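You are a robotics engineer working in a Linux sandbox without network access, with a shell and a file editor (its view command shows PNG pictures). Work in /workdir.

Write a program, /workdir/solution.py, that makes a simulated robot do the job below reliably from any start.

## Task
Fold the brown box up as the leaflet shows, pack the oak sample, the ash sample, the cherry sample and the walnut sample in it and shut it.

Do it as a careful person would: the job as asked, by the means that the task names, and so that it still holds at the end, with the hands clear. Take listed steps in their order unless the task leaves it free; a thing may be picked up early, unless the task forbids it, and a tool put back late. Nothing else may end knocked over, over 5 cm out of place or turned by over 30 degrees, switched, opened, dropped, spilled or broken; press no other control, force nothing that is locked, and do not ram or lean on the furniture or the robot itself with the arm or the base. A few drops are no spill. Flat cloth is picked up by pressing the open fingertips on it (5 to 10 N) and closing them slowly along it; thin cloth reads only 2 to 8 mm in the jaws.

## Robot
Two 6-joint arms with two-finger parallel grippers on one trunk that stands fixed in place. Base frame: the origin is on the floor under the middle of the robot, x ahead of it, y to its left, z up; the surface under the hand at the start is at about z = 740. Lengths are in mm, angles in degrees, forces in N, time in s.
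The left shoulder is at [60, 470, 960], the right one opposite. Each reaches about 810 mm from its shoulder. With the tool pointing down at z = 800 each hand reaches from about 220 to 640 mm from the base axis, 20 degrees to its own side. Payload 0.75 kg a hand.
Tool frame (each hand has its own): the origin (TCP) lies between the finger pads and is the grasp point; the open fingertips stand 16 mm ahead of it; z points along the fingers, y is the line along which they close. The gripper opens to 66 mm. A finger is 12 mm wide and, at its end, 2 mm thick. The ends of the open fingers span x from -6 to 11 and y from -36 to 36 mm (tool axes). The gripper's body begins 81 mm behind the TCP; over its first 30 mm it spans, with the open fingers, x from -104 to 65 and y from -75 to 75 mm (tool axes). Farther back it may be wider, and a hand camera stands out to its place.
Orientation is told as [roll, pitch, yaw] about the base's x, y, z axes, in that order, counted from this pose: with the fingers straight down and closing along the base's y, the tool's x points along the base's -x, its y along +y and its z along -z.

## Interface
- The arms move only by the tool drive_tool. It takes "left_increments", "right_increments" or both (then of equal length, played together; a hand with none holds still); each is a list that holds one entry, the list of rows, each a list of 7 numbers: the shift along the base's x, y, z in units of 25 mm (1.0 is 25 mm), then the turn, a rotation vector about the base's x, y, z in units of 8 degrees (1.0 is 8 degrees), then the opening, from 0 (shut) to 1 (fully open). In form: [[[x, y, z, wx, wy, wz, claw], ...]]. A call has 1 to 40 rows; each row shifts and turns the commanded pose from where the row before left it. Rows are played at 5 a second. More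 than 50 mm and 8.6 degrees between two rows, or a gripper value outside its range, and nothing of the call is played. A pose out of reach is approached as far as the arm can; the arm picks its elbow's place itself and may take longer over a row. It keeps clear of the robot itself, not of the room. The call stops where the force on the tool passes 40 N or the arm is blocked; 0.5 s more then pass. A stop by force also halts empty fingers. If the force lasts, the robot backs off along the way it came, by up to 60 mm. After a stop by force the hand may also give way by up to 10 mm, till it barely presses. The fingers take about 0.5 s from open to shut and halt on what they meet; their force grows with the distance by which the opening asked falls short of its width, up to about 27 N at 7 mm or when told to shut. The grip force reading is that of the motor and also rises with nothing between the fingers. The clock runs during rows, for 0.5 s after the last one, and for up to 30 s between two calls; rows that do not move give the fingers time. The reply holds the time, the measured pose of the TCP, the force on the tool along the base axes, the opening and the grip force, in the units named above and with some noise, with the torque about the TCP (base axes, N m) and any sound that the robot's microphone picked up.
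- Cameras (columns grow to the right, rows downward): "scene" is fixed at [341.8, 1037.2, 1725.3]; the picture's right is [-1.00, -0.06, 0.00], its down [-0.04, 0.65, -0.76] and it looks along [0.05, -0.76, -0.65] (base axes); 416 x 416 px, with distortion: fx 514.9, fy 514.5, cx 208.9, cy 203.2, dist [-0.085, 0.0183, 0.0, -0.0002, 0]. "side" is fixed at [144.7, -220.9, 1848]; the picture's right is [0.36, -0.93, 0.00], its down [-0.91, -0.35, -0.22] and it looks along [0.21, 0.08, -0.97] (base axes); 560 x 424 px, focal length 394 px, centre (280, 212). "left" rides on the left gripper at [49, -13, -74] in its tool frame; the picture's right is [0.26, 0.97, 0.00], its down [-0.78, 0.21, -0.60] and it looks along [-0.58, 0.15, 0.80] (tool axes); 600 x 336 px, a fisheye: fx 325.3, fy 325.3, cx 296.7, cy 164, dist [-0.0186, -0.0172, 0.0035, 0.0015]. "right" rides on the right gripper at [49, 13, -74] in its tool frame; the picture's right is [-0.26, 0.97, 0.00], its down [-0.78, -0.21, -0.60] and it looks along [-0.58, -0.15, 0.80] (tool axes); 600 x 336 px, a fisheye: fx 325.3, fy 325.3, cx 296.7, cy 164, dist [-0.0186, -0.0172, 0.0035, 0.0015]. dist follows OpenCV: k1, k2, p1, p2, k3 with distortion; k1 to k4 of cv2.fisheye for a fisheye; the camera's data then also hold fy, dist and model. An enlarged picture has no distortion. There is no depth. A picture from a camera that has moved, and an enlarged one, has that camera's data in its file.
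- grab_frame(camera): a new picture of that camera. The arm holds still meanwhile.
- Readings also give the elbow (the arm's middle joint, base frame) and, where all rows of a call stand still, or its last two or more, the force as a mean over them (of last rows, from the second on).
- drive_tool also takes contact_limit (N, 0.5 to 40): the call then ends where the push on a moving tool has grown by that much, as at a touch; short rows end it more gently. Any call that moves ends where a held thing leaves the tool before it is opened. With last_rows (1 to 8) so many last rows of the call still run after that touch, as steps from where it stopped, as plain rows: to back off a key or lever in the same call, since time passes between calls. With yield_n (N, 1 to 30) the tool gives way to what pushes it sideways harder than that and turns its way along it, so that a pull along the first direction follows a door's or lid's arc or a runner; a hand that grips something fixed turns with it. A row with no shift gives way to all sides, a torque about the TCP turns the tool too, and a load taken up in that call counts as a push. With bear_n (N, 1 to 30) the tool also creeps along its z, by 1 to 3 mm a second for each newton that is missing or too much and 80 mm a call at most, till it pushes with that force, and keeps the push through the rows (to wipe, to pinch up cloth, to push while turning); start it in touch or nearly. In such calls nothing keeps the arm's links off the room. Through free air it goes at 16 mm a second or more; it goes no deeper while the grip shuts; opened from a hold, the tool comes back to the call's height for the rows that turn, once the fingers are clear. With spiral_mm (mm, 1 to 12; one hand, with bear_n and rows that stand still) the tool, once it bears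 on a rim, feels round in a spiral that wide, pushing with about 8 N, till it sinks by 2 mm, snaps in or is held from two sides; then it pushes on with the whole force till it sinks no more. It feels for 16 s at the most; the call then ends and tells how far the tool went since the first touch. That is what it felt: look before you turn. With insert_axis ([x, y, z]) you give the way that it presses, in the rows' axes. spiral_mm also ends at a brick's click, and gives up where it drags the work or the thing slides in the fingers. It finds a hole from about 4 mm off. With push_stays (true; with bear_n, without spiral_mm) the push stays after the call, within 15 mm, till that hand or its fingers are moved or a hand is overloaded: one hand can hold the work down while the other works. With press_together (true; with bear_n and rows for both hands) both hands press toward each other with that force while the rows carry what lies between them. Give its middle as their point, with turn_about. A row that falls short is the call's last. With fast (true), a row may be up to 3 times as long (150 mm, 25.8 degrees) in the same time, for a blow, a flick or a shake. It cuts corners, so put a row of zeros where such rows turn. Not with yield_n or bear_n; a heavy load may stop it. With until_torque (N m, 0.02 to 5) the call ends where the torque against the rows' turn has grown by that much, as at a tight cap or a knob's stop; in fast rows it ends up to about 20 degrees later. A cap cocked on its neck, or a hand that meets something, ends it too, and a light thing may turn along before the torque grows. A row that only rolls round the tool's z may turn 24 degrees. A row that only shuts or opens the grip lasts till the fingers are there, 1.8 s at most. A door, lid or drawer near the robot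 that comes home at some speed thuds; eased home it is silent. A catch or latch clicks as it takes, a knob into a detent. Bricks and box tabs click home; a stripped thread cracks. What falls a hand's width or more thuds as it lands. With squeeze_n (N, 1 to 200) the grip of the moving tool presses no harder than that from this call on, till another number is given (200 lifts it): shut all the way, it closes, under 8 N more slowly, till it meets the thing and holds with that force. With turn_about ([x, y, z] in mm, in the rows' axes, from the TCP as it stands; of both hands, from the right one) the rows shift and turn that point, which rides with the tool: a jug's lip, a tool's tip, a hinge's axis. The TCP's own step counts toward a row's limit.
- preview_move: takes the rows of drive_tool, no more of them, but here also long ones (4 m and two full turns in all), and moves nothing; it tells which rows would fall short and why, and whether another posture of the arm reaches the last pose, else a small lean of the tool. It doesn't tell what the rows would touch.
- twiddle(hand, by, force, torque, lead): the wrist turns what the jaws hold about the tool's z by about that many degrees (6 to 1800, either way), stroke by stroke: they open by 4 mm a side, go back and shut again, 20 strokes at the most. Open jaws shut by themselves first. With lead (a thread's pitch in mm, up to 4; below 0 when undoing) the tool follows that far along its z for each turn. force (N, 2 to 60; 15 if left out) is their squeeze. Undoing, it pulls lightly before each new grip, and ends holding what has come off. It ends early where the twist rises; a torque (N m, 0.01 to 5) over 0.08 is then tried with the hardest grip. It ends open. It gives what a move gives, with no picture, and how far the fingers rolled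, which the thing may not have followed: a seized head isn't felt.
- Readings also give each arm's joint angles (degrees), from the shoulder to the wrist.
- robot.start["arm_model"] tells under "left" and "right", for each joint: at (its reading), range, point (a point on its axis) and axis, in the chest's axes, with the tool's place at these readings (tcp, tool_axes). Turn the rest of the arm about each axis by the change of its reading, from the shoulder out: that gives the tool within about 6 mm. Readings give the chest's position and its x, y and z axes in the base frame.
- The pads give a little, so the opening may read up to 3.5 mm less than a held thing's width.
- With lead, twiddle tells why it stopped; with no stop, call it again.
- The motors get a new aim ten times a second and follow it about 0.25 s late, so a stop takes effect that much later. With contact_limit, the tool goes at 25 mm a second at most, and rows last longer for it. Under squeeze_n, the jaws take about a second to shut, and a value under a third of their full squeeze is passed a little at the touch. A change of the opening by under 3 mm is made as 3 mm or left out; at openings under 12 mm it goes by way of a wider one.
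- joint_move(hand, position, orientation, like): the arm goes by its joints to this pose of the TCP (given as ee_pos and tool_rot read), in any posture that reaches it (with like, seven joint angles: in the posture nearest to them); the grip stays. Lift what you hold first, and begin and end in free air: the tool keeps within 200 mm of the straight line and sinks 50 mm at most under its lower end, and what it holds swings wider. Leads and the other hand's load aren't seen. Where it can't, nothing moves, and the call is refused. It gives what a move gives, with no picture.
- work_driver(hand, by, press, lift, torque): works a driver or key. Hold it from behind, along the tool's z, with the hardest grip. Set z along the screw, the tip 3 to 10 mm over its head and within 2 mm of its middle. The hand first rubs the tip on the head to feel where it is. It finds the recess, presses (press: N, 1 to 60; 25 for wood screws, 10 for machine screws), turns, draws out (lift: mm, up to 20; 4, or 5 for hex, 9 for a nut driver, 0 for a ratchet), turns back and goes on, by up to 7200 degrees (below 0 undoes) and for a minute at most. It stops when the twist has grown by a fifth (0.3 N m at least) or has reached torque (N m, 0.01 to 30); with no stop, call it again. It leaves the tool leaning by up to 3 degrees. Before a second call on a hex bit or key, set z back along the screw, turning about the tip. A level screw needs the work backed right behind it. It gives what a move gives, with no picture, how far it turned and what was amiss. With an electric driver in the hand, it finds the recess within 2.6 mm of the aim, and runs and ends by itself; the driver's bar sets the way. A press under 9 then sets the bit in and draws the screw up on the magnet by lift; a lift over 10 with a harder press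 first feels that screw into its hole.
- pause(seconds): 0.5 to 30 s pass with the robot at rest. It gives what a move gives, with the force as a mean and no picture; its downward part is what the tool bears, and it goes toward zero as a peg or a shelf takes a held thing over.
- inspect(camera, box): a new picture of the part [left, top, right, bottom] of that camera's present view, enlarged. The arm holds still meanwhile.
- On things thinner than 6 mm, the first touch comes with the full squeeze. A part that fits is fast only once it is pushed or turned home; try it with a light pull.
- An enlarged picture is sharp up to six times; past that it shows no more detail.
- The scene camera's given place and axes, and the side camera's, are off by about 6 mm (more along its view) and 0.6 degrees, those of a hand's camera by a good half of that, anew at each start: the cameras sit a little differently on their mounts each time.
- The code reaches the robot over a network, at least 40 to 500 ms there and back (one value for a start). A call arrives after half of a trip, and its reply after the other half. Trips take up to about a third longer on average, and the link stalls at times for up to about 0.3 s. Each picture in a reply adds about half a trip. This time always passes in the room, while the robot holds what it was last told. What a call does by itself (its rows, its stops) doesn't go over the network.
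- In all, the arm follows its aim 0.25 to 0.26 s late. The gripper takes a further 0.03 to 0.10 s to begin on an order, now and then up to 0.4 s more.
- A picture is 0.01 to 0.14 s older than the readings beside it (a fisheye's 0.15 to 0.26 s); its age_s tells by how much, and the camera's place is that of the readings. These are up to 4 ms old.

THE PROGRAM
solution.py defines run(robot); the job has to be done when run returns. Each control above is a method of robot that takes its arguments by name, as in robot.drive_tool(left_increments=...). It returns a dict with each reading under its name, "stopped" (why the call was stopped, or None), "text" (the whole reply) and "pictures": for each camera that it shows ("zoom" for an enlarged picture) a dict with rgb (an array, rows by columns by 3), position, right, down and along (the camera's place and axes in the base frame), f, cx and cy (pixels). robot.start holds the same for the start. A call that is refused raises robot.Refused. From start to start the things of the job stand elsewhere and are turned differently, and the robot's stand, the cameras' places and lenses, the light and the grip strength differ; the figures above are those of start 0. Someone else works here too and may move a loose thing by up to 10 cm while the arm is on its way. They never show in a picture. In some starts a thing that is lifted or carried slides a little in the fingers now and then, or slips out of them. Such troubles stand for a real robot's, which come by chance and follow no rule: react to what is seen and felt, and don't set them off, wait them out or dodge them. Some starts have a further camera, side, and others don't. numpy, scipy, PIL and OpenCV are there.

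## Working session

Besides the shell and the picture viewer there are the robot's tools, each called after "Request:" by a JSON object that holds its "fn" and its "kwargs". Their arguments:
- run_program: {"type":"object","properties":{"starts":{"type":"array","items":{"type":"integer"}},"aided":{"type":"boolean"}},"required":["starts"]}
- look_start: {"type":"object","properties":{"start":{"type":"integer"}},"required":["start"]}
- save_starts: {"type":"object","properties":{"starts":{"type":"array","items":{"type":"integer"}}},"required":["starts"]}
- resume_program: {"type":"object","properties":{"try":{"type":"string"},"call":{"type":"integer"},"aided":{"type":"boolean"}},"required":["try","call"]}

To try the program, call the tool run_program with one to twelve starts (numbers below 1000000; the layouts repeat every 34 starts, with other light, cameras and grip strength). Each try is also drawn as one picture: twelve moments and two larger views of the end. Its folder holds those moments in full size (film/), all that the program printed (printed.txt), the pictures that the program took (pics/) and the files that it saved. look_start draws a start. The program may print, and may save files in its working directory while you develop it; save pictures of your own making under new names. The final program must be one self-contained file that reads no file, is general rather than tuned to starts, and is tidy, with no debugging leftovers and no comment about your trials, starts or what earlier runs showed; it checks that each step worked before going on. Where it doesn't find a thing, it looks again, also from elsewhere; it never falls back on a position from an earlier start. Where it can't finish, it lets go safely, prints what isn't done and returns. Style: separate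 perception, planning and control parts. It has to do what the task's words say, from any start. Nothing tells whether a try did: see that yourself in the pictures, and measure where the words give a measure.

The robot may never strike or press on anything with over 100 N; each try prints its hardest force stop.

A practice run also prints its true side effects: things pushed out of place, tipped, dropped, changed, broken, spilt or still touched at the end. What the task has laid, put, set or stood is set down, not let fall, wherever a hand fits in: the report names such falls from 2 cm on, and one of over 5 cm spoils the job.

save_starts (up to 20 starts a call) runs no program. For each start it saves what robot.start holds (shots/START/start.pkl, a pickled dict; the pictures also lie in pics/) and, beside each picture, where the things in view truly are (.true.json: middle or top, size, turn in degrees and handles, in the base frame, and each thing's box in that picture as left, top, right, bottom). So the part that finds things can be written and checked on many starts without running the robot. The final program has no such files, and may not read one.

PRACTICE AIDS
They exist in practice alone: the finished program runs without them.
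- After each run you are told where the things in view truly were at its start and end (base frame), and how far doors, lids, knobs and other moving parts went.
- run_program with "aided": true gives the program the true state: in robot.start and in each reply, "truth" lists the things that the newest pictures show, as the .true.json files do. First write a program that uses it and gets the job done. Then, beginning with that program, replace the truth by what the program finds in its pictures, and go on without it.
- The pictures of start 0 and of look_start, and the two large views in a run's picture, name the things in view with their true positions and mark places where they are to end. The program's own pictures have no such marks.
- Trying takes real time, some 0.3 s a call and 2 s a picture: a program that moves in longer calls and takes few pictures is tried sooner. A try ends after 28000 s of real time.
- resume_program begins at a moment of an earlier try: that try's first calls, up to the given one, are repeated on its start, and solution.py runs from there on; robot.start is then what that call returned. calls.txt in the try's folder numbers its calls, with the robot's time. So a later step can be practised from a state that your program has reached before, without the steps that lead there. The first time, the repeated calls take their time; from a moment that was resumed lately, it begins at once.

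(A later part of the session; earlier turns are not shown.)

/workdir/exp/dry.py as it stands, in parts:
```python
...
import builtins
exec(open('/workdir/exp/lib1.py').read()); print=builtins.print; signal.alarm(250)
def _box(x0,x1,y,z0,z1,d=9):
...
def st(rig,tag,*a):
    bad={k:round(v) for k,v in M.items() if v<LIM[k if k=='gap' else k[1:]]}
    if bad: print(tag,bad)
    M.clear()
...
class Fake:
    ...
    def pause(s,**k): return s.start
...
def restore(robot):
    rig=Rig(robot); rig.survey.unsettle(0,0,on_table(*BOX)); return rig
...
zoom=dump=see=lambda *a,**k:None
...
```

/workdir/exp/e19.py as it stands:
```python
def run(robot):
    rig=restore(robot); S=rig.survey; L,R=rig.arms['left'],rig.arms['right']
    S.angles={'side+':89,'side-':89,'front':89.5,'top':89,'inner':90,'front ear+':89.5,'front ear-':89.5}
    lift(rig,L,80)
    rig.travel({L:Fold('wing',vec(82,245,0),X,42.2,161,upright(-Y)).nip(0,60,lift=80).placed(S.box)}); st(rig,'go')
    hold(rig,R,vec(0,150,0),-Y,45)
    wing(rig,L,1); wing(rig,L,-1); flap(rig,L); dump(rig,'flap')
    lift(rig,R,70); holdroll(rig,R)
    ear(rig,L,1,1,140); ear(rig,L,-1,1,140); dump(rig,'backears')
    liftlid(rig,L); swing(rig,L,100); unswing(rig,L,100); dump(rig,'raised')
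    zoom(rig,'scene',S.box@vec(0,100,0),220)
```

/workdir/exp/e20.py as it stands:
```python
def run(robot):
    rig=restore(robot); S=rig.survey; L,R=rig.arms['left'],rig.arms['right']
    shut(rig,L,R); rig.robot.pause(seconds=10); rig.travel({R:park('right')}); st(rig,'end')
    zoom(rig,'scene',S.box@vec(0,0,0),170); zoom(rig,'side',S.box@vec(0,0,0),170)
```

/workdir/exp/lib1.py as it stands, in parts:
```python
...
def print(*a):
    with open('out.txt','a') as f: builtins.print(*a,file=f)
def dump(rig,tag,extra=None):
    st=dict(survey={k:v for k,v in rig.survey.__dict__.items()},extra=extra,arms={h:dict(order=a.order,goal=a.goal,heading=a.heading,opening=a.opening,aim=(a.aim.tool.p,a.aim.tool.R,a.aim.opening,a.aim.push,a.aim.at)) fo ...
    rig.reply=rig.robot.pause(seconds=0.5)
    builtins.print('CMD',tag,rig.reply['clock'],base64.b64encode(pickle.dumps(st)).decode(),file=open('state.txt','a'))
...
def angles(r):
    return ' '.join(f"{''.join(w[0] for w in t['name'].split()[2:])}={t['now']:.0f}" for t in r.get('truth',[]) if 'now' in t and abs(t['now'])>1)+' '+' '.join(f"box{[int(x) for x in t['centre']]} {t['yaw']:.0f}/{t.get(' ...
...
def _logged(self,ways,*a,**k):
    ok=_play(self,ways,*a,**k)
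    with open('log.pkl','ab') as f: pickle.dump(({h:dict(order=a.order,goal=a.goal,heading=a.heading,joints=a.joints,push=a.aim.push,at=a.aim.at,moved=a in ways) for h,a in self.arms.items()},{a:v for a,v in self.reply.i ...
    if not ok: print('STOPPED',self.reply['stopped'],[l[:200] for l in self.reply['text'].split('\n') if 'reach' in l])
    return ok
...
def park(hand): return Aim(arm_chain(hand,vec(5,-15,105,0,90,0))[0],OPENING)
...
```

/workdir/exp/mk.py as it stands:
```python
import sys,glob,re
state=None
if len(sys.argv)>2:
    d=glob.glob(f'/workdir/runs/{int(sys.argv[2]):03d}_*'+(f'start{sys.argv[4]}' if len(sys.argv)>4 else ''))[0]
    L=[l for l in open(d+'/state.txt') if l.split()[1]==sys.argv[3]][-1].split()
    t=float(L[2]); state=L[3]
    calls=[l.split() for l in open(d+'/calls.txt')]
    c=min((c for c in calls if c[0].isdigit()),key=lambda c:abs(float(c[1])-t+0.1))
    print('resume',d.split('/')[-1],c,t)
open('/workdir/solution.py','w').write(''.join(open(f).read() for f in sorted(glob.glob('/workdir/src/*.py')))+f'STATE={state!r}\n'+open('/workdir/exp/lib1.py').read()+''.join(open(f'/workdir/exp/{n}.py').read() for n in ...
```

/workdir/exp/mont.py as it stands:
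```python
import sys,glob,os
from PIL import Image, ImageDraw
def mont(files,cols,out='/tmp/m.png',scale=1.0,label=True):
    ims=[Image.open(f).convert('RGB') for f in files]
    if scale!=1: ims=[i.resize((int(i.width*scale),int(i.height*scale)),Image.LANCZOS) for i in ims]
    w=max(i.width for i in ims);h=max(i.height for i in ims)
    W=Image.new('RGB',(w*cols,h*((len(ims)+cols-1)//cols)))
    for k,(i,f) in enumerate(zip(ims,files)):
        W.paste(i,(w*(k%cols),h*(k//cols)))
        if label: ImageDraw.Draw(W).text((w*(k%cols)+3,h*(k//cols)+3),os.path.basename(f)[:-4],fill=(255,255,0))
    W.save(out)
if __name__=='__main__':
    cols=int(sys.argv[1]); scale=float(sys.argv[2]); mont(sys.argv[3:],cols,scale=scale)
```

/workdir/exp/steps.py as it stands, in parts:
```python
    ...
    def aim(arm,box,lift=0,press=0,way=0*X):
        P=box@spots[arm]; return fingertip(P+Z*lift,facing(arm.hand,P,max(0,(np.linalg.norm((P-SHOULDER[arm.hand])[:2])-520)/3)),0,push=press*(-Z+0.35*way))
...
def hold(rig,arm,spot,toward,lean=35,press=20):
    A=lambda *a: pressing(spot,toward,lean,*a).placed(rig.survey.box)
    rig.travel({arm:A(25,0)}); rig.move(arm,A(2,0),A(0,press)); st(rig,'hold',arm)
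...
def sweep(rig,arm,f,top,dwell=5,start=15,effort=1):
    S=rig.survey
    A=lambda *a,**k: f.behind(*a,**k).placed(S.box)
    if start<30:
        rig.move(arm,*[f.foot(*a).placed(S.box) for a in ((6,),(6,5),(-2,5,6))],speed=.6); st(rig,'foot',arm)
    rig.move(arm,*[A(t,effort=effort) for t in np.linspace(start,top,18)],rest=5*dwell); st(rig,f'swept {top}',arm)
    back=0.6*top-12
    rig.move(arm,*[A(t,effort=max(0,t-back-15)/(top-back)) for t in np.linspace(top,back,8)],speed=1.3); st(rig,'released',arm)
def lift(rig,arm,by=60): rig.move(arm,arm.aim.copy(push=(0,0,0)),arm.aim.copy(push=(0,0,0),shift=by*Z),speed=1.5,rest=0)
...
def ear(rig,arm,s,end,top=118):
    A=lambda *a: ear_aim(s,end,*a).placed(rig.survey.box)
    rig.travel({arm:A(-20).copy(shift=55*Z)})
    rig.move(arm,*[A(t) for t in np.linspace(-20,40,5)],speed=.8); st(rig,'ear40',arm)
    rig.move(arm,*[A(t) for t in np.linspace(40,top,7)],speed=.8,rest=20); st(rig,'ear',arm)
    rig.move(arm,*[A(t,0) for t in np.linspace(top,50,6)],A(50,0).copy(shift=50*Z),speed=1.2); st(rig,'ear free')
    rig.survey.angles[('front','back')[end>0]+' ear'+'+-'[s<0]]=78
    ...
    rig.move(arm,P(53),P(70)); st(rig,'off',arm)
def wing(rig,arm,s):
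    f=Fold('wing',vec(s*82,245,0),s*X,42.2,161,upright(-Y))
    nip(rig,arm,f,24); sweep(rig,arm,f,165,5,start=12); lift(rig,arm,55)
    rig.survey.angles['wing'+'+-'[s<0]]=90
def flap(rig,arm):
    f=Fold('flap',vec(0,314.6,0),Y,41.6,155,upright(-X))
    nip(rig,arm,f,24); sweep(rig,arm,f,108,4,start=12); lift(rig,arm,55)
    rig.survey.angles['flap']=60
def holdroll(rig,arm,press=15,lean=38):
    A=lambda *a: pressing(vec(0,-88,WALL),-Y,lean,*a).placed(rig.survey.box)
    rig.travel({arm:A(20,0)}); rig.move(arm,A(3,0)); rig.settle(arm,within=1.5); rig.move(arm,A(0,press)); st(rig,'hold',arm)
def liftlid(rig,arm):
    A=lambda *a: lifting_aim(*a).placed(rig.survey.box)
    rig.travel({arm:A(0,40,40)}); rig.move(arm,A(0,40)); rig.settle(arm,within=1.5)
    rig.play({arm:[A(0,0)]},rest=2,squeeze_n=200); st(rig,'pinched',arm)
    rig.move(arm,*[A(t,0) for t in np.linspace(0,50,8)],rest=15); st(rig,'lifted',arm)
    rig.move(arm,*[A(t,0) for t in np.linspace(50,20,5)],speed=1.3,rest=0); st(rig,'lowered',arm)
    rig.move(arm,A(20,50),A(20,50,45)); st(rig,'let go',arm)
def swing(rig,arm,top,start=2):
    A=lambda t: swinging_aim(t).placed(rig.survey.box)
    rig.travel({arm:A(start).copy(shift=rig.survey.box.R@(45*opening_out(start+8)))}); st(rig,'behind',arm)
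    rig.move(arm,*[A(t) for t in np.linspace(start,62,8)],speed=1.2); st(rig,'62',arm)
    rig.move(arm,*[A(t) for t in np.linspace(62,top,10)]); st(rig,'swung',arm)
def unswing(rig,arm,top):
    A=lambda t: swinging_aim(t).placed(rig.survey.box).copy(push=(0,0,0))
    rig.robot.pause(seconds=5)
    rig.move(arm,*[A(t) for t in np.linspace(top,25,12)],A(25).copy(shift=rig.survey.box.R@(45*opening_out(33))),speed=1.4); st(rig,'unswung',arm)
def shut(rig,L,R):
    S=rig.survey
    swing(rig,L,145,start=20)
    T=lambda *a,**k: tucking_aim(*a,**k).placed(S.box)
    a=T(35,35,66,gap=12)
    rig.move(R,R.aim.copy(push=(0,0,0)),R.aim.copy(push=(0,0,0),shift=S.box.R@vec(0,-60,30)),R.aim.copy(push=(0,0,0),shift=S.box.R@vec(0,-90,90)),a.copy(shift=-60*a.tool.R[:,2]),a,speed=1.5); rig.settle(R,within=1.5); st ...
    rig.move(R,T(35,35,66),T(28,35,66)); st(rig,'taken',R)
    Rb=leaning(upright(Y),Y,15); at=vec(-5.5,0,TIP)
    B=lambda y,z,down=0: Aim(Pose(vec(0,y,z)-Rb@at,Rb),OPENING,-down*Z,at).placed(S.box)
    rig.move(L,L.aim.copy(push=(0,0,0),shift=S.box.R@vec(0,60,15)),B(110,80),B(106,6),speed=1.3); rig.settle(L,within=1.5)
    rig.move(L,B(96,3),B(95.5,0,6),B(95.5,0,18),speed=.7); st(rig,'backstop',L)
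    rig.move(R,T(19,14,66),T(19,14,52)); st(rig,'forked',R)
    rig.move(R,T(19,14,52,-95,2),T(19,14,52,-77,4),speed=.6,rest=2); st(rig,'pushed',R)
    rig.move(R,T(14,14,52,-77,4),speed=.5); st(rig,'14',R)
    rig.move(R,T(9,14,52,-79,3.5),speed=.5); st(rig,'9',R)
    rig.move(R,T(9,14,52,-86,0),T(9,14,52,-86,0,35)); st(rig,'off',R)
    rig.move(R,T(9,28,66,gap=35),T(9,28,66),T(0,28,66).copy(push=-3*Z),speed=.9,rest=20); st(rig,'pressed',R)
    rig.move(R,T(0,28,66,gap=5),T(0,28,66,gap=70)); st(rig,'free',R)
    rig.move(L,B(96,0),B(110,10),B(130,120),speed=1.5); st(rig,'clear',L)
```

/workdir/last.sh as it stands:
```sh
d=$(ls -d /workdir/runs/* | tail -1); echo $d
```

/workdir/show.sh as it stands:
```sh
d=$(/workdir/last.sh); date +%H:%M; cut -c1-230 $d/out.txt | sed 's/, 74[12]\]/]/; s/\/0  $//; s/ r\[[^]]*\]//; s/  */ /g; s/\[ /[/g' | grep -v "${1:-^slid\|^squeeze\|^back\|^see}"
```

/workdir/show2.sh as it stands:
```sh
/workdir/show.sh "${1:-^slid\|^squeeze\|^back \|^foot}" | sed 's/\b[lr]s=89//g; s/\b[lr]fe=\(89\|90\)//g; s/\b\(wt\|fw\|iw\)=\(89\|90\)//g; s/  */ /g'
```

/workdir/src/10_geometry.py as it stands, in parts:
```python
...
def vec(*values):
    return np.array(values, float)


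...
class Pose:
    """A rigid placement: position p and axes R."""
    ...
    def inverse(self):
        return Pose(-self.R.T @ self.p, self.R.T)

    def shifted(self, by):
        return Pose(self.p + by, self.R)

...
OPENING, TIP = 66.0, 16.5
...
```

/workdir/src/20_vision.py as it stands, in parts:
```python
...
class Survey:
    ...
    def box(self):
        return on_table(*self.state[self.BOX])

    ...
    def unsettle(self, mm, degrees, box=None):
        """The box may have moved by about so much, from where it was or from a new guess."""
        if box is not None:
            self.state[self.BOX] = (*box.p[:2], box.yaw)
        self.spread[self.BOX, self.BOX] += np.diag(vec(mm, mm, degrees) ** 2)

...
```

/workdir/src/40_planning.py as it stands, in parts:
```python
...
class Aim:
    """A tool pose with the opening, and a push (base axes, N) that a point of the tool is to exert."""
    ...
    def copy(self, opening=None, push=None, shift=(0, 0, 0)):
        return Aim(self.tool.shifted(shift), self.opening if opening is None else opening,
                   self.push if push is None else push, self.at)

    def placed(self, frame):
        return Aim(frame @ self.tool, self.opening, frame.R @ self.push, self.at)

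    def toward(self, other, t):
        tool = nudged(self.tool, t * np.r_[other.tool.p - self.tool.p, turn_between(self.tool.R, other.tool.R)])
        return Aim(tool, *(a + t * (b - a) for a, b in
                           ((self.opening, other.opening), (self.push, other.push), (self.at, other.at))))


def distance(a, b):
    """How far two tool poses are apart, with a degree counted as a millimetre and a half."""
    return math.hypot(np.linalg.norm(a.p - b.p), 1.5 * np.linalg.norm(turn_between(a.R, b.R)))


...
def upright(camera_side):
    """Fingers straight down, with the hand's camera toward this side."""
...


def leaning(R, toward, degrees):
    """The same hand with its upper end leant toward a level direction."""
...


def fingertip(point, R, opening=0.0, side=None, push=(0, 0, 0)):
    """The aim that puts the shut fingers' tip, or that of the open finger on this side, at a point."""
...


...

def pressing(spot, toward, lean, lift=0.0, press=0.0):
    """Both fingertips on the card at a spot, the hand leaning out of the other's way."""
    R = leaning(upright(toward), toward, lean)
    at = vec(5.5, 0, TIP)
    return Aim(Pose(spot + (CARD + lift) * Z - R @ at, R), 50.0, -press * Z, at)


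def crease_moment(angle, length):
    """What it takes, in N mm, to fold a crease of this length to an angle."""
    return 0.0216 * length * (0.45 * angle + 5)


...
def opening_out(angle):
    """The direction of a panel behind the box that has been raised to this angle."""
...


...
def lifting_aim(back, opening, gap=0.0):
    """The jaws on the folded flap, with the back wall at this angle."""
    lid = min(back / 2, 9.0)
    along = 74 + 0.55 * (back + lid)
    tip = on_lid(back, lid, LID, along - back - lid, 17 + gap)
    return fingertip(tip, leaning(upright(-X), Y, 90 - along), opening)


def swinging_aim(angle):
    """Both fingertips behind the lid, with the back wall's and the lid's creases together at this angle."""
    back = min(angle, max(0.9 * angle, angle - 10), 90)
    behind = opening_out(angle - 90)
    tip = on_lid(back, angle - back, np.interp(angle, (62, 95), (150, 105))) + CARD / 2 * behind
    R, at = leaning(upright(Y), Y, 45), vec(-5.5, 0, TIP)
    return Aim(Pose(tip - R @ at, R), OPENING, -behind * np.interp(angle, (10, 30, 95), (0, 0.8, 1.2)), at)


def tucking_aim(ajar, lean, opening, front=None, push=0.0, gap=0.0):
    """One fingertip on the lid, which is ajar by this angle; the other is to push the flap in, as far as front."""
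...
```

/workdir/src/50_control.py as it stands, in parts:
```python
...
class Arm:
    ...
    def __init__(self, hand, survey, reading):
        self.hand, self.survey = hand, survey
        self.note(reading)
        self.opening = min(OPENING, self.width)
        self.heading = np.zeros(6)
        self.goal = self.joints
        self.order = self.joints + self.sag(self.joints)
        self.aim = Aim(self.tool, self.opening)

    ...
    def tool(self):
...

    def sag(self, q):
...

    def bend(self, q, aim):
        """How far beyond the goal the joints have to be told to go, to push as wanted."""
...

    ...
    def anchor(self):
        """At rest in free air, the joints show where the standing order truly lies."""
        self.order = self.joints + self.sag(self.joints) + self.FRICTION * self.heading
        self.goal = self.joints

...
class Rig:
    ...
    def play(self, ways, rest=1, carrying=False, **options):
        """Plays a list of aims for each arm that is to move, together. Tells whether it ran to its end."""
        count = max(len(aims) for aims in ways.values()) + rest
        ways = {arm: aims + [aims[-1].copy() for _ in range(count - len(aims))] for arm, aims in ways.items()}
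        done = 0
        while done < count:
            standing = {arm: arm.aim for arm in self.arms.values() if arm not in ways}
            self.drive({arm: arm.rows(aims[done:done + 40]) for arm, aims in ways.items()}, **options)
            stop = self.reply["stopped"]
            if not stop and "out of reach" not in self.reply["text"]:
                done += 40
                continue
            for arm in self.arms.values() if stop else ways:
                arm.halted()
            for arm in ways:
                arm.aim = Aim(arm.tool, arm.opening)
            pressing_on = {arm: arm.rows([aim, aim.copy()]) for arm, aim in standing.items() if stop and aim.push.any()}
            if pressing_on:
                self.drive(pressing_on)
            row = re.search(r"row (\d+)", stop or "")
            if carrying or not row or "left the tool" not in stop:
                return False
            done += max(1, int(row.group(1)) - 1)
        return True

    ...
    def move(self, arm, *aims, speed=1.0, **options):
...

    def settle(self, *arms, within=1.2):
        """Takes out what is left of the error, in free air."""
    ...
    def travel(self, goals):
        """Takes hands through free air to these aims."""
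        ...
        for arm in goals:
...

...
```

```bash
cd /workdir
python3 - <<'E'
s=open('src/50_control.py').read()
s=s.replace('''        """At rest in free air, the joints show where the standing order truly lies."""
        self.order = self.joints + self.sag(self.joints) + self.FRICTION * self.heading
''','''        """At rest, the joints show where the standing order truly lies, given that the push is as planned."""
        self.order = self.joints + self.sag(self.joints) + self.FRICTION * self.heading + self.bend(self.joints, self.aim)
''')
s=s.replace('''        self.heading = np.zeros(6)
        self.anchor()
''','''        self.heading, self.aim = np.zeros(6), Aim(self.tool, self.opening)
        self.anchor()
''')
s=s.replace('''            for arm in ways:
                arm.aim = Aim(arm.tool, arm.opening)
''','')
open('src/50_control.py','w').write(s)
s=open('src/40_planning.py').read()
s=s.replace('def swinging_aim(angle):','def swinging_aim(angle, flip=1):').replace("leaning(upright(Y), Y, 45), vec(-5.5, 0, TIP)","leaning(upright(flip * Y), Y, 45), vec(-5.5 * flip, 0, TIP)")
open('src/40_planning.py','w').write(s)
s=open('exp/steps.py').read()
s=s.replace("""    rig.move(arm,*[A(t,effort=effort) for t in np.linspace(start,top,18)],rest=5*dwell); st(rig,f'swept {top}',arm)
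""","""    rig.move(arm,*[A(t,effort=effort) for t in np.linspace(start,top-18,16)]); st(rig,f'short',arm); arm.anchor()
    rig.move(arm,*[A(t,effort=effort) for t in np.linspace(top-18,top,4)],rest=5*dwell,speed=.7); st(rig,f'swept {top}',arm)
""")
s=s.replace("def wing(rig,arm,s):","def wing(rig,arm,s,top=155):").replace("sweep(rig,arm,f,165,5","sweep(rig,arm,f,top,5").replace("sweep(rig,arm,f,108,4","sweep(rig,arm,f,95,0")
s=s.replace("def swing(rig,arm,top,start=2):\n    A=lambda t: swinging_aim(t)","def swing(rig,arm,top,start=2,flip=1):\n    A=lambda t: swinging_aim(t,flip)")
i=s.index("def shut(")
s=s[:i]+"""def shut(rig,L,R):
    S=rig.survey
    swing(rig,L,145,start=22,flip=-1)
    T=lambda *a,**k: tucking_aim(*a,**k).placed(S.box)
    a=T(35,35,66,gap=12)
    rig.move(R,R.aim.copy(push=(0,0,0)),R.aim.copy(push=(0,0,0),shift=S.box.R@vec(0,-60,30)),R.aim.copy(push=(0,0,0),shift=S.box.R@vec(0,-90,90)),a.copy(shift=-60*a.tool.R[:,2]),a,speed=1.5); rig.settle(R,within=1.5); st(rig,'over',R)
    rig.move(R,T(35,35,66),T(28,35,66)); st(rig,'taken',R)
    Rb=leaning(upright(-Y),Y,15); at=vec(5.5,0,TIP)
    B=lambda y,z,down=0: Aim(Pose(vec(0,y,z)-Rb@at,Rb),OPENING,-down*Z,at).placed(S.box)
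    rig.move(L,L.aim.copy(push=(0,0,0),shift=S.box.R@vec(0,60,15)),B(112,80),B(108,8),B(95,6),speed=1.3); rig.settle(L,within=1.5)
    rig.move(L,B(95,0,3),B(95,0,14),speed=.7); st(rig,'backstop',L)
    stop=(S.box.inverse()@(L.tool@at))[1]; S.unsettle(0,0,S.box.shifted(S.box.R@Y*(stop-94.5)))
    rig.move(R,T(19,14,66),T(19,14,52)); st(rig,'forked',R)
    rig.move(R,T(19,14,52,-95,2),T(19,14,52,-84,3.5),speed=.6); st(rig,'short',R); R.anchor()
    rig.move(R,T(18,14,52,-77,3.5),speed=.6); st(rig,'pushed',R)
    rig.move(R,T(14,14,52,-77,3.5),speed=.5); st(rig,'14',R)
    rig.move(R,T(9,12,52,-79,3.5),speed=.5); st(rig,'9',R)
    rig.move(R,T(7,8,58,-89,0),T(0,0,58,-89,0).copy(push=-4*Z),speed=.6,rest=25); st(rig,'pressed',R)
    rig.move(R,T(0,0,58,-89,gap=5),T(0,0,58,-89,gap=70)); st(rig,'free',R)
    rig.move(L,B(95,0),B(110,10),B(130,120),speed=1.5); st(rig,'clear',L)
"""
open('exp/steps.py','w').write(s)
s=open('exp/e19.py').read().replace("wing(rig,L,1); wing(rig,L,-1)","wing(rig,L,1,140); wing(rig,L,-1,150)").replace("    zoom(rig,'scene',S.box@vec(0,100,0),220)\n","""    shut(rig,L,R); rig.robot.pause(seconds=10); rig.travel({R:park('right')}); st(rig,'end')
    zoom(rig,'scene',S.box@vec(0,0,0),170); zoom(rig,'side',S.box@vec(0,0,0),170)
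""").replace(',1,140); ear(rig,L,-1,1,140)',',1,135); ear(rig,L,-1,1,130)')
open('exp/e19.py','w').write(s)
s=open('src/40_planning.py').read().replace("along = 74 + 0.55 * (back + lid)","along = 64 + 0.6 * (back + lid)"); open('src/40_planning.py','w').write(s)
E
timeout 280 python3 exp/dry.py steps+e19 393 -56 1; python3 exp/mk.py steps+e19 42 front4
```

```text
hold {'rrange': 10, 'rhull': 19}
short {'gap': 31}
swept 140 {'gap': 33}
released {'gap': 35}
slid Q {'gap': 27}
released {'gap': 41}
slid Q {'gap': 39}
hold {'rrange': 11, 'rhull': 19}
behind {'lhull': 23}
62 {'lhull': 17}
over {'gap': 42}
taken {'gap': 44}
time 252
resume 042_start0 ['120', '285.4', 's', 'pause'] 285.4
```

Request:
{"fn": "resume_program", "kwargs": {"try": "042_start0", "call": 120, "aided": true}}

```text
start 0: the program ran to its end; ended at 587 s after 109 calls; force stops 1, the hardest at 40 N; side effects: none; picture: runs/045_start0/film.png
truly, at the start (base frame, mm): brown box middle [342.0, -49.0, 741.0], turned 9.0 degrees; oak sample middle [439.0, 334.0, 750.0], turned 92.0 degrees; brown box inside top [342.0, -47.0, 743.0], turned 9.0 degrees; ash sample middle [270.0, -350.0, 750.0], turned 50.0 degrees; cherry sample middle [660.0, 392.0, 750.0], turned 11.0 degrees; walnut sample middle [548.0, -415.0, 750.0], turned -151.0 degrees; brown box right lid wing middle [407.0, 195.0, 741.0], turned to 0.0 degrees (shut 90.0, open 0.0); brown box right back ear middle [435.0, 83.0, 741.0], turned to 0.0 degrees (shut 90.0, open 0.0); brown box lid middle [308.0, 177.0, 741.0], turned to 0.0 degrees (shut 90.0, open 0.0); brown box back wall middle [325.0, 66.0, 741.0], turned to -0.0 degrees (shut 90.0, open 0.0); brown box inner wall middle [369.0, -220.0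, 741.0], turned to 0.0 degrees (shut 90.0, open 0.0); brown box wall top middle [365.0, -192.0, 741.0], turned to -0.0 degrees (shut 90.0, open 0.0); brown box front wall middle [360.0, -164.0, 741.0], turned to -0.0 degrees (shut 90.0, open 0.0); brown box right front ear middle [471.0, -148.0, 741.0], turned to -0.0 degrees (shut 90.0, open 0.0); brown box lid flap middle [291.0, 282.0, 741.0], turned to 0.0 degrees (shut 90.0, open 0.0); brown box right side middle [453.0, -32.0, 741.0], turned to 0.0 degrees (shut 90.0, open 0.0)
truly, at the end (base frame, mm): brown box middle [458.0, -269.0, 741.0], turned 6.0 degrees; oak sample middle [460.0, 342.0, 750.0], turned 122.0 degrees; brown box inside top [458.0, -267.0, 743.0], turned 6.0 degrees; ash sample middle [270.0, -350.0, 750.0], turned 50.0 degrees; cherry sample middle [660.0, 392.0, 750.0], turned 11.0 degrees; walnut sample middle [548.0, -415.0, 750.0], turned -151.0 degrees; brown box lid flap middle [430.0, 24.0, 855.0], turned to 43.5 degrees (shut 90.0, open 0.0); brown box lid middle [437.0, -54.0, 791.0], turned to 26.5 degrees (shut 90.0, open 0.0); brown box left lid wing middle [353.0, -70.0, 809.0], turned to 78.7 degrees (shut 90.0, open 0.0); brown box right lid wing middle [522.0, -53.0, 809.0], turned to 83.4 degrees (shut 90.0, open 0.0); brown box back wall middle [447.0, -153.0, 744.0], turned to 4.8 degrees (shut 90.0, open 0.0); brown box left back ear middle [390.0, -182.0, 767.0], turned to 79.7 degrees (shut 90.0, open 0.0); brown box right back ear middle [508.0, -172.0, 767.0], turned to 82.6 degrees (shut 90.0, open 0.0); brown box wall top middle [467.0, -357.0, 792.0], turned to 89.3 degrees (shut 90.0, open 0.0); brown box front wall middle [467.0, -360.0, 767.0], turned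 to 89.4 degrees (shut 90.0, open 0.0); brown box inner wall middle [466.0, -353.0, 767.0], turned to 89.9 degrees (shut 90.0, open 0.0)
truly, parts that move: brown box right lid wing turns from 90 (shut) to 0 (open) degrees: 0 at the start, 0 to 144.6 on the way, 83.4 at the end; brown box right back ear turns from 90 (shut) to 0 (open) degrees: 0 at the start, -0.8 to 144.8 on the way, 82.6 at the end; brown box lid turns from 90 (shut) to 0 (open) degrees: 0 at the start, -0.5 to 89.9 on the way, 26.5 at the end; brown box back wall turns from 90 (shut) to 0 (open) degrees: -0 at the start, -0.7 to 19.5 on the way, 4.8 at the end; brown box inner wall turns from 90 (shut) to 0 (open) degrees: 0 at the start, 0 to 90.1 on the way, 89.9 at the end; brown box wall top turns from 90 (shut) to 0 (open) degrees: -0 at the start, -0 to 89.4 on the way, 89.3 at the end; brown box front wall turns from 90 (shut) to 0 (open) degrees: -0 at the start, -0 to 90.7 on the way, 89.4 at the end; brown box right front ear turns from 90 (shut) to 0 (open) degrees: -0 at the start, -0 to 89.6 on the way, 89.6 at the end
```

```bash
cd /workdir; ./show2.sh '^slid\|^squeeze\|^back \|^foot\|^go\|^hold\|^ear40\|^behind\|^62' | sed 's/ F\[[^]]*\]//'; python3 exp/mont.py 2 1.2 $(./last.sh)/pics/*zoom.png
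```

```text
13:32
see left True [88. 119. 0.1 0.9] [391.4 -56.9 2.9]
rolled Q7.7 l at[68.7 244.3 0.8] err[-3.3 -0.7 -2.2] w49.9 rlw=35 box[398, -55] 3
short l at[59.9 241.2 25.2] err[-7.1 -3.8 -3.2] w66.0 rlw=133 box[398, -55] 3
swept 140 l at[54.7 241.4 20.6] err[-4.7 -3.6 -1.7] w66.0 rlw=145 box[398, -55] 3
released l at[100.5 247.3 32.3] err[5.6 2.3 2.5] w65.5 rlw=84 box[398, -55] 3
see left True [46. 85. 0.1 0.8] [392.6 -54.9 3.3]
rolled Q0.0 l at[-62.1 247. -2.3] err[9.9 2. -5.3] w33.4 llw=6 rlw=84 box[398, -54] 3
rolled Q7.9 l at[-67.5 248.7 0.6] err[4.5 3.7 -2.4] w48.8 llw=40 rlw=84 box[398, -54] 3
short l at[-54.7 247.9 23.9] err[7.9 2.9 -1.4] w66.0 llw=131 rlw=84 box[395, -53] 1
swept 150 l at[-57.9 249. 16.1] err[-1.7 4. -2.1] w66.0 llw=137 rlw=84 box[396, -53] 1
released l at[-97.6 242.7 31.1] err[-6.8 -2.3 0. ] w66.0 llw=80 rlw=84 box[396, -53] 1
see left True [55. 84. 0.3 2.5] [391.5 -53.1 0.8]
rolled Q8.2 l at[-1.6 302.9 0.8] err[-1.6 -1.7 -2.2] w47.9 lf=34 llw=80 rlw=84 box[396, -53] 1
short l at[-1.1 317. 35. ] err[-1.1 -6.9 4.7] w66.0 lf=86 llw=80 rlw=84 box[396, -54] 1
swept 95 l at[-1.3 313.3 29.2] err[-1.3 -0.1 -2.4] w66.0 lf=92 rlw=84 llw=80 box[396, -54] 1
released l at[1.4 349.7 14.4] err[1.4 6.8 -4.5] w65.8 lf=45 rlw=84 llw=80 box[396, -54] 1
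ear l at[57.9 53.7 24.8] err[2.2 -2.3 3.6] w44.9 rbe=145 rlw=84 box[396, -55] 1
ear free rbe=83 rlw=84 box[396, -55] 1
ear l at[-58.1 54.8 24.8] err[-5.1 -4.3 2.8] w44.9 lbe=140 rbe=83 llw=79 box[396, -55] 1
ear free lbe=80 rbe=83 llw=79 box[396, -55] 1
pinched l at[-0.9 321.1 17.3] err[-0.9 -0.9 0.5] w1.9 lf=62 rlw=84 llw=79 rbe=83 box[396, -55] 1
lifted l at[-1.5 209.4 204.9] err[-1.5 -0.7 -0. ] w1.9 lf=36 l=39 rlw=84 llw=79 rbe=83 box[396, -54, 747] 1/4 
lowered l at[2.8 291.1 121.7] err[2.8 -1.3 2.4] w1.9 lf=51 l=19 rlw=84 llw=79 rbe=83 box[397, -54, 745] 1/2 
let go l at[-1.7 299.8 163.5] err[-1.7 0.7 -0.2] w49.9 lf=45 l=15 llw=79 rlw=84 rbe=83 box[397, -54, 744] 1/1 
swung l at[1.7 82.4 161.1] err[1.7 7.5 5.9] w66.0 fw=91 lf=45 l=89 llw=79 rlw=84 lbe=80 box[402, -59, 745] 0/2 
unswung l at[0.2 313.2 107. ] err[0.2 1.1 -0.2] w65.5 lf=45 l=42 llw=79 rlw=84 rbe=83 box[403, -60] 0
STOPPED None []
swung l at[31. 75.8 163.9] err[-0.2 1.1 -0.8] w65.5 fw=91 lf=45 l=88 llw=79 rlw=83 lbe=80 box[428, -81] -6
over r at[0.3 -24.9 150.1] err[0.3 -0.6 0.9] w65.8 lf=45 llw=79 l=56 lbe=80 rlw=83 bw=10 rbe=83 box[451, -195] 5
taken r at[1.4 -42.4 123.5] err[1.4 -1.3 -0.2] w65.8 lf=45 lbe=80 l=56 llw=79 bw=10 rlw=83 rbe=83 box[451, -195] 5
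backstop l at[2. 95.3 0.8] err[2. 0.3 0.8] w65.5 lf=44 lbe=80 llw=79 l=22 bw=5 rbe=83 rlw=83 box[458, -269, 749] 6/5 
forked r at[-0.9 -52.1 100.9] err[-0.9 -1.4 -1.2] w51.9 lf=44 lbe=80 llw=79 l=22 bw=5 rbe=83 rlw=83 box[458, -269, 749] 6/5 
short r at[-8.7 -23.9 97.4] err[-8.7 9.2 1.4] w51.9 lf=44 llw=79 l=22 lbe=80 bw=5 rlw=83 rbe=83 box[458, -269, 749] 6/5 
pushed r at[1.1 -25.5 91.7] err[1.1 0.6 0.4] w51.9 lf=44 llw=79 l=22 lbe=80 bw=5 rlw=83 rbe=83 box[458, -269, 749] 6/5 
14 r at[1.2 -25.5 83.9] err[1.2 0.7 1.5] w51.9 lf=44 llw=79 l=22 lbe=80 bw=5 rbe=83 rlw=83 box[458, -269, 749] 6/5 
9 r at[1.2 -26.4 73.7] err[1.2 1.5 1.8] w51.9 lf=44 llw=79 l=22 lbe=80 bw=5 rbe=83 rlw=83 box[458, -269, 749] 6/5 
pressed r at[7.2 -41.7 47.5] err[7.2 -10.7 -5.5] w57.9 lbe=80 lf=44 bw=5 llw=79 l=22 rbe=83 rlw=83 box[458, -269, 749] 6/5 
free r at[9.5 -39. 123.5] err[9.5 -8. 0.5] w57.9 lf=44 l=22 llw=79 lbe=80 bw=5 rbe=83 rlw=83 box[458, -269, 749] 6/5 
clear l at[-1.5 131.3 118.1] err[-1.5 1.3 -1.9] w65.5 lf=44 llw=79 l=26 lbe=80 bw=5 rlw=83 rbe=83 box[458, -269] 6
end lf=44 l=26 llw=79 rlw=83 bw=5 lbe=80 rbe=83 box[458, -269] 6
```

```bash
cd /workdir; grep -n -A3 -B3 STOPPED $(./last.sh)/out.txt | cut -c1-200; python3 - <<'E'
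from PIL import Image
im=Image.open('/workdir/runs/045_start0/film.png'); print(im.size)
E
grep -n "drive_tool" $(./last.sh)/calls.txt | sed -n '78,86p' | cut -c1-200
```

```text
48-unswung l at[  0.2 313.2 107. ] err[ 0.2  1.1 -0.2] r[0.1 0.  0.2] F[ 5.2 -0.9 -3.5] w65.5 wt=89 fw=90 iw=90 lf=45 rs=89 ls=89 l=42 llw=79 rlw=84 rbe=83 box[403, -60, 741] 0/0  
49-behind l at[ -1.2 317.2  94.5] err[-1.2 -0.1 -1.3] r[0.2 0.5 0.1] F[1.6 0.1 0.7] w65.5 wt=89 fw=90 iw=90 lf=45 rs=89 ls=89 l=42 llw=79 rlw=84 rbe=83 box[403, -60, 741] 0/0  
50-62 l at[ -2.4 189.5 176.4] err[-2.4 -2.   1.8] r[ 0.2 -0.4 -0.1] F[-1.   0.  -3.1] w65.5 wt=89 lf=45 fw=90 iw=90 l=60 llw=79 rs=89 ls=89 rlw=84 rbe=83 box[403, -60, 741] 0/0  
51:STOPPED None []
52-swung l at[ 31.   75.8 163.9] err[-0.2  1.1 -0.8] r[ 0.2  0.2 -0.1] F[ 4.  -0.2  1.4] w65.5 wt=89 fw=91 iw=90 lf=45 l=88 llw=79 rlw=83 rs=89 ls=89 lbe=80 box[428, -81, 741] -6/0  
53-over r at[  0.3 -24.9 150.1] err[ 0.3 -0.6  0.9] r[ 0.2  0.5 -0. ] F[-3.4 -1.8 -1.5] w65.8 lf=45 llw=79 l=56 lbe=80 rlw=83 bw=10 ls=89 rbe=83 rs=89 wt=89 box[451, -195, 741] 5/0  
54-taken r at[  1.4 -42.4 123.5] err[ 1.4 -1.3 -0.2] r[ 0.3  0.1 -0.4] F[ 0.7 -0.1  2.1] w65.8 lf=45 lbe=80 l=56 llw=79 ls=89 bw=10 rlw=83 rbe=83 rs=89 wt=89 box[451, -195, 741] 5/0  
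(1280, 1000)
105:105 264.4 s drive_tool
106:106 266.1 s drive_tool
111:111 273.2 s drive_tool
112:112 274.3 s drive_tool
113:113 275.3 s drive_tool
114:114 276.4 s drive_tool
115:115 277.9 s drive_tool
116:116 279.3 s drive_tool
117:117 280.8 s drive_tool
```

```bash
cd /workdir
python3 - <<'E'
s=open('src/40_planning.py').read()
s=s.replace('''def pressing(spot, toward, lean, lift=0.0, press=0.0):
    """Both fingertips on the card at a spot, the hand leaning out of the other's way."""
    R = leaning(upright(toward), toward, lean)
    at = vec(5.5, 0, TIP)
''','''def pressing(spot, toward, lean, lift=0.0, press=0.0):
    """Both fingertips on the card at a spot, the hand leaning out of the other's way."""
    R = leaning(upright(Y), toward, lean)
    at = vec(5.5 * toward[1], 0, TIP)
''')
s=s.replace("return fingertip(tip, leaning(upright(-X), Y, 90 - along), opening)","return fingertip(tip, leaning(upright(-X), Y, 90 - along), opening, push=min(back / 10, 1.5) * opening_out(back + lid))")
open('src/40_planning.py','w').write(s)
s=open('src/50_control.py').read()
s=s.replace('''            stop = self.reply["stopped"]
''','''            stop = self.stop = self.reply["stopped"]
''')
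open('src/50_control.py','w').write(s)
s=open('exp/lib1.py').read().replace("print('STOPPED',self.reply['stopped'],","print('STOPPED',self.stop,"); open('exp/lib1.py','w').write(s)
s=open('exp/steps.py').read()
s=s.replace("press=15,lean=38","press=15,lean=45").replace("swing(rig,L,145,start=22,flip=-1)","swing(rig,L,136,start=22,flip=-1)").replace("a=T(35,35,66,gap=12)","a=T(44,35,66,gap=12)").replace("rig.move(R,T(35,35,66),T(28,35,66))","rig.move(R,T(44,35,66),T(36,35,66),T(28,35,66))").replace("vec(0,-90,90)","vec(0,-90,110)")
s=s.replace("    rig.move(arm,*[A(t,0) for t in np.linspace(0,50,8)],rest=15); st(rig,'lifted',arm)\n","    rig.move(arm,*[A(t,0) for t in np.linspace(0,50,8)],rest=15); st(rig,'lifted',arm); assert ' l=3' not in angles(rig.reply)\n")
open('exp/steps.py','w').write(s)
E
cat > exp/e21.py <<'E'
def run(robot):
    rig=restore(robot); S=rig.survey; L,R=rig.arms['left'],rig.arms['right']
    lift(rig,R,40); hold(rig,R,vec(0,-45,0),-Y,10,14)
    liftlid(rig,L); swing(rig,L,100); unswing(rig,L,100); lift(rig,R,80); dump(rig,'raised')
    holdroll(rig,R)
    shut(rig,L,R); rig.robot.pause(seconds=10); rig.travel({R:park('right')}); st(rig,'end')
    zoom(rig,'scene',S.box@vec(0,0,0),170); zoom(rig,'side',S.box@vec(0,0,0),170)
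E
timeout 280 python3 exp/dry.py steps+e21 393 -56 1; python3 exp/mk.py steps+e21 45 backears
```

```text
behind {'lhull': 23}
62 {'lhull': 17}
over {'gap': 41}
taken {'gap': 42}
time 114
resume 045_start0 ['190', '470.5', 's', 'pause'] 470.5
```

Request:
{"fn": "resume_program", "kwargs": {"try": "045_start0", "call": 190, "aided": true}}

```text
start 0: the program ran to its end; ended at 609 s after 49 calls; force stops 3, the hardest at 40 N; side effects: none; picture: runs/046_start0/film.png
truly, at the start (base frame, mm): brown box middle [342.0, -49.0, 741.0], turned 9.0 degrees; oak sample middle [439.0, 334.0, 750.0], turned 92.0 degrees; brown box inside top [342.0, -47.0, 743.0], turned 9.0 degrees; ash sample middle [270.0, -350.0, 750.0], turned 50.0 degrees; cherry sample middle [660.0, 392.0, 750.0], turned 11.0 degrees; walnut sample middle [548.0, -415.0, 750.0], turned -151.0 degrees; brown box right lid wing middle [407.0, 195.0, 741.0], turned to 0.0 degrees (shut 90.0, open 0.0); brown box right back ear middle [435.0, 83.0, 741.0], turned to 0.0 degrees (shut 90.0, open 0.0); brown box lid middle [308.0, 177.0, 741.0], turned to 0.0 degrees (shut 90.0, open 0.0); brown box back wall middle [325.0, 66.0, 741.0], turned to -0.0 degrees (shut 90.0, open 0.0); brown box inner wall middle [369.0, -220.0, 741.0], turned to 0.0 degrees (shut 90.0, open 0.0); brown box wall top middle [365.0, -192.0, 741.0], turned to -0.0 degrees (shut 90.0, open 0.0); brown box front wall middle [360.0, -164.0, 741.0], turned to -0.0 degrees (shut 90.0, open 0.0); brown box right front ear middle [471.0, -148.0, 741.0], turned to -0.0 degrees (shut 90.0, open 0.0); brown box lid flap middle [291.0, 282.0, 741.0], turned to 0.0 degrees (shut 90.0, open 0.0);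 brown box right side middle [453.0, -32.0, 741.0], turned to 0.0 degrees (shut 90.0, open 0.0)
truly, at the end (base frame, mm): brown box middle [420.0, -269.0, 741.0], turned 2.0 degrees; oak sample middle [460.0, 342.0, 750.0], turned 122.0 degrees; brown box inside top [420.0, -268.0, 743.0], turned 2.0 degrees; ash sample middle [270.0, -350.0, 750.0], turned 50.0 degrees; cherry sample middle [660.0, 392.0, 750.0], turned 11.0 degrees; walnut sample middle [548.0, -415.0, 750.0], turned -151.0 degrees; brown box lid middle [415.0, -133.0, 862.0], turned to 40.1 degrees (shut 90.0, open 0.0); brown box lid flap middle [416.0, -137.0, 964.0], turned to 45.6 degrees (shut 90.0, open 0.0); brown box left lid wing middle [329.0, -154.0, 868.0], turned to 75.6 degrees (shut 90.0, open 0.0); brown box right lid wing middle [500.0, -149.0, 868.0], turned to 83.7 degrees (shut 90.0, open 0.0); brown box back wall middle [416.0, -160.0, 759.0], turned to 43.9 degrees (shut 90.0, open 0.0); brown box wall top middle [423.0, -358.0, 792.0], turned to 87.5 degrees (shut 90.0, open 0.0); brown box left back ear middle [358.0, -181.0, 767.0], turned to 85.5 degrees (shut 90.0, open 0.0); brown box right back ear middle [476.0, -177.0, 767.0], turned to 85.6 degrees (shut 90.0, open 0.0); brown box front wall middle [423.0, -361.0, 767.0], turned to 89.4 degrees (shut 90.0, open 0.0); brown box inner wall middle [423.0, -354.0, 767.0], turned to 91.7 degrees (shut 90.0, open 0.0)
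truly, parts that move: brown box right lid wing turns from 90 (shut) to 0 (open) degrees: 0 at the start, 0 to 144.6 on the way, 83.7 at the end; brown box right back ear turns from 90 (shut) to 0 (open) degrees: 0 at the start, -0.8 to 144.8 on the way, 85.6 at the end; brown box lid turns from 90 (shut) to 0 (open) degrees: 0 at the start, -0.5 to 76.1 on the way, 40.1 at the end; brown box back wall turns from 90 (shut) to 0 (open) degrees: -0 at the start, -0.7 to 90.6 on the way, 43.9 at the end; brown box inner wall turns from 90 (shut) to 0 (open) degrees: 0 at the start, 0 to 91.7 on the way, 91.7 at the end; brown box wall top turns from 90 (shut) to 0 (open) degrees: -0 at the start, -0 to 89.2 on the way, 87.5 at the end; brown box front wall turns from 90 (shut) to 0 (open) degrees: -0 at the start, -0 to 90.6 on the way, 89.4 at the end; brown box right front ear turns from 90 (shut) to 0 (open) degrees: -0 at the start, -0 to 90.8 on the way, 90.8 at the end
```

```bash
cd /workdir; ./show2.sh '^slid\|^squeeze\|^back \|^foot\|^go\|^ear40\|^behind' | sed 's/ F\[[^]]*\]//'; python3 exp/mont.py 2 1.2 $(./last.sh)/pics/*zoom.png
```

```text
13:43
hold r at[-2.4 -46.6 -0.2] err[-2.4 -1.6 -3.2] w49.8 lbe=80 rbe=83 llw=79 box[395, -56] 1
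pinched l at[-0.6 318.4 17. ] err[-0.6 -3.7 0.2] w1.9 lf=62 rlw=84 llw=79 box[395, -56] 1
lifted l at[-5.1 206.5 202.7] err[-5.1 -3.6 -2.1] w1.9 lf=38 iw=91 wt=88 l=18 rlw=84 llw=79 box[394, -55] 1
lowered l at[0.7 288.2 121.8] err[0.7 -4.2 2.6] w1.9 lf=50 iw=91 wt=88 l=8 rlw=84 llw=79 box[395, -55] 0
let go l at[0.8 301.9 164.5] err[0.8 2.8 0.7] w50.2 iw=91 wt=88 lf=45 rbe=83 lbe=80 bw=15 box[395, -55] 0
STOPPED stopped in row 5 (left hand): the force on the tool passed its limit at 40 N (the readings are from after the stop); the commanded pose is now the measured one []
62 l at[-1.6 313.1 6. ] err[-0.1 -0.1 0.1] w64.2 iw=91 wt=88 lf=45 l=6 rbe=83 llw=79 box[395, -55] 0
swung l at[-6.4 73.9 154.5] err[-6.4 -1. -0.7] w64.3 l=32 iw=92 wt=88 lf=45 llw=79 rlw=84 box[395, -55] 0
unswung l at[-1.8 313.3 106. ] err[-1.8 1.1 -1.2] w64.2 iw=92 wt=88 lf=45 l=12 rbe=84 lbe=84 box[396, -55] 0
hold r at[-0.7 -89.5 49.6] err[-0.7 -1.5 -3.4] w49.9 wt=88 iw=92 lf=45 l=12 llw=79 rlw=84 box[396, -55] 0
62 l at[-2.4 189.9 175.6] err[-2.4 -1.5 1. ] w64.2 wt=88 lf=45 iw=92 l=16 llw=79 rlw=84 box[396, -55] 0
swung l at[-3.4 15.4 133. ] err[-3.4 -1.8 7.5] w64.8 wt=88 l=41 fw=91 iw=92 rfe=91 llw=79 lf=45 rlw=84 bw=91 box[397, -56, 743] 0/1 
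over r at[-0.6 -7.9 167. ] err[-0.6 -0.3 0.9] w65.8 lf=45 l=41 llw=78 rlw=84 wt=88 bw=90 lbe=90 rbe=90 iw=92 box[399, -60] 0
taken r at[2. -22.5 152.8] err[2. 18.5 29.1] w66.1 l=41 lf=44 llw=77 rlw=84 wt=88 bw=90 lbe=90 iw=92 rbe=90 box[400, -75] 1
backstop l at[0.5 94.7 0.9] err[0.5 -0.3 0.9] w63.6 lf=44 bw=91 lbe=90 rbe=90 l=41 rlw=84 wt=88 llw=76 iw=92 box[400, -76] 1
forked r at[1.7 -34.7 133.9] err[1.7 16. 31.8] w55.8 lf=39 l=41 bw=90 rbe=90 lbe=90 rlw=84 llw=76 wt=88 iw=92 box[400, -102] 2
short r at[8.6 -19.1 132.9] err[8.6 14. 36.9] w55.9 bw=88 lf=39 l=43 lbe=90 rbe=90 rlw=84 llw=76 wt=88 iw=92 box[406, -90] 2
STOPPED stopped in row 3 (right hand): the force on the tool passed its limit at 40 N (the readings are from after the stop); the commanded pose is now the measured one []
pushed r at[8.6 -33. 125. ] err[-0. -0. 0.1] w54.1 l=34 bw=90 lf=65 lbe=90 rbe=90 rlw=84 llw=76 wt=88 iw=92 box[406, -94] 2
14 r at[8.9 -5.1 126.8] err[8.9 21.1 44.4] w58.2 l=51 bw=78 lf=59 lbe=89 rbe=89 rlw=84 llw=76 wt=88 box[406, -94] 2
9 r at[10.1 1.5 125.5] err[10.1 29.4 53.5] w57.9 l=51 bw=78 lf=65 lbe=89 rbe=89 rlw=84 llw=76 wt=88 box[406, -94, 744] 2/1 
STOPPED stopped in row 7 (right hand): the force on the tool passed its limit at 40 N (the readings are from after the stop); the commanded pose is now the measured one []
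pressed r at[8.9 -15.1 123.8] err[-0.1 -2.5 1.1] w58.0 l=43 bw=73 lf=66 rlw=84 lbe=88 llw=76 rbe=88 wt=88 box[404, -107] 0
free r at[-0.2 -38.2 115.5] err[-0.2 -7.2 -7.5] w58.9 l=76 lf=60 rlw=84 llw=76 rbe=83 lbe=81 bw=25 wt=88 box[410, -212] 7
clear l at[-1.7 132. 115.7] err[-1.7 2. -4.3] w66.0 l=73 lf=63 rlw=84 llw=76 rbe=83 bw=28 lbe=82 wt=88 box[410, -212] 7
end l=40 lf=46 llw=76 rlw=84 bw=44 wt=88 lbe=86 rbe=86 iw=92 box[420, -269] 2
```

```bash
cd /workdir
python3 - <<'E'
s=open('exp/steps.py').read()
s=s.replace("def swing(rig,arm,top,start=2,flip=1)","def swing(rig,arm,top,start=6.5,flip=1)").replace("np.linspace(0,50,8)],rest=15","np.linspace(0,54,8)],rest=15").replace("np.linspace(50,20,5)","np.linspace(54,22,5)").replace("A(20,50),A(20,50,45)","A(22,50),A(22,50,45)")
s=s.replace("st(rig,'taken',R)","st(rig,'taken',R); assert distance(R.tool,R.aim.tool)<12")
open('exp/steps.py','w').write(s)
s=open('src/40_planning.py').read()
s=s.replace("return 0.0216 * length * (0.45 * angle + 5)","return 0.8 * length * min(1.0, (angle + 5) / 20)")
open('src/40_planning.py','w').write(s)
s=open('exp/e19.py').read().replace("wing(rig,L,1,140); wing(rig,L,-1,150)","wing(rig,L,1,165); wing(rig,L,-1,165)").replace(',1,135); ear(rig,L,-1,1,130)',',1,143); ear(rig,L,-1,1,143)')
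s=s.replace("lift(rig,R,70); holdroll(rig,R)","lift(rig,R,70); hold(rig,R,vec(0,-45,0),-Y,10,14)").replace("dump(rig,'raised')","lift(rig,R,80); dump(rig,'raised'); holdroll(rig,R)")
open('exp/e19.py','w').write(s)
E
timeout 280 python3 exp/dry.py steps+e19 393 -56 1; python3 exp/mk.py steps+e19 42 front4
```

```text
hold {'rrange': 10, 'rhull': 20}
rolled Q {'gap': 40}
back Q {'gap': 40}
short {'gap': 39}
swept 165 {'gap': 39}
released {'gap': 39}
slid Q {'gap': 40}
rolled Q {'gap': 40}
back Q {'gap': 40}
short {'gap': 39}
swept 165 {'gap': 39}
released {'gap': 39}
slid Q {'gap': 40}
hold {'rrange': 11, 'rhull': 20}
ear {'gap': 5}
ear free {'gap': 7}
ear {'gap': 1}
ear free {'gap': 2}
over {'gap': 41}
taken {'gap': 42}
time 261
resume 042_start0 ['120', '285.4', 's', 'pause'] 285.4
```

```bash
cd /workdir; python3 - <<'E'
s=open('exp/e19.py').read()
s=s.replace("lift(rig,R,70); hold(rig,R,vec(0,-45,0),-Y,10,14)","lift(rig,R,70); holdroll(rig,R)").replace("    liftlid(rig,L);","    lift(rig,L,20); rig.travel({L:lifting_aim(0,40,70).placed(S.box)}); lift(rig,R,40); hold(rig,R,vec(0,-45,0),-Y,10,14)\n    liftlid(rig,L);")
open('exp/e19.py','w').write(s)
E
timeout 280 python3 exp/dry.py steps+e19 393 -56 1 | grep -v "gap': \(39\|4.\)"; python3 exp/mk.py steps+e19 42 front4
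```

```text
hold {'rrange': 10, 'rhull': 20}
hold {'rrange': 11, 'rhull': 20}
time 274
resume 042_start0 ['120', '285.4', 's', 'pause'] 285.4
```

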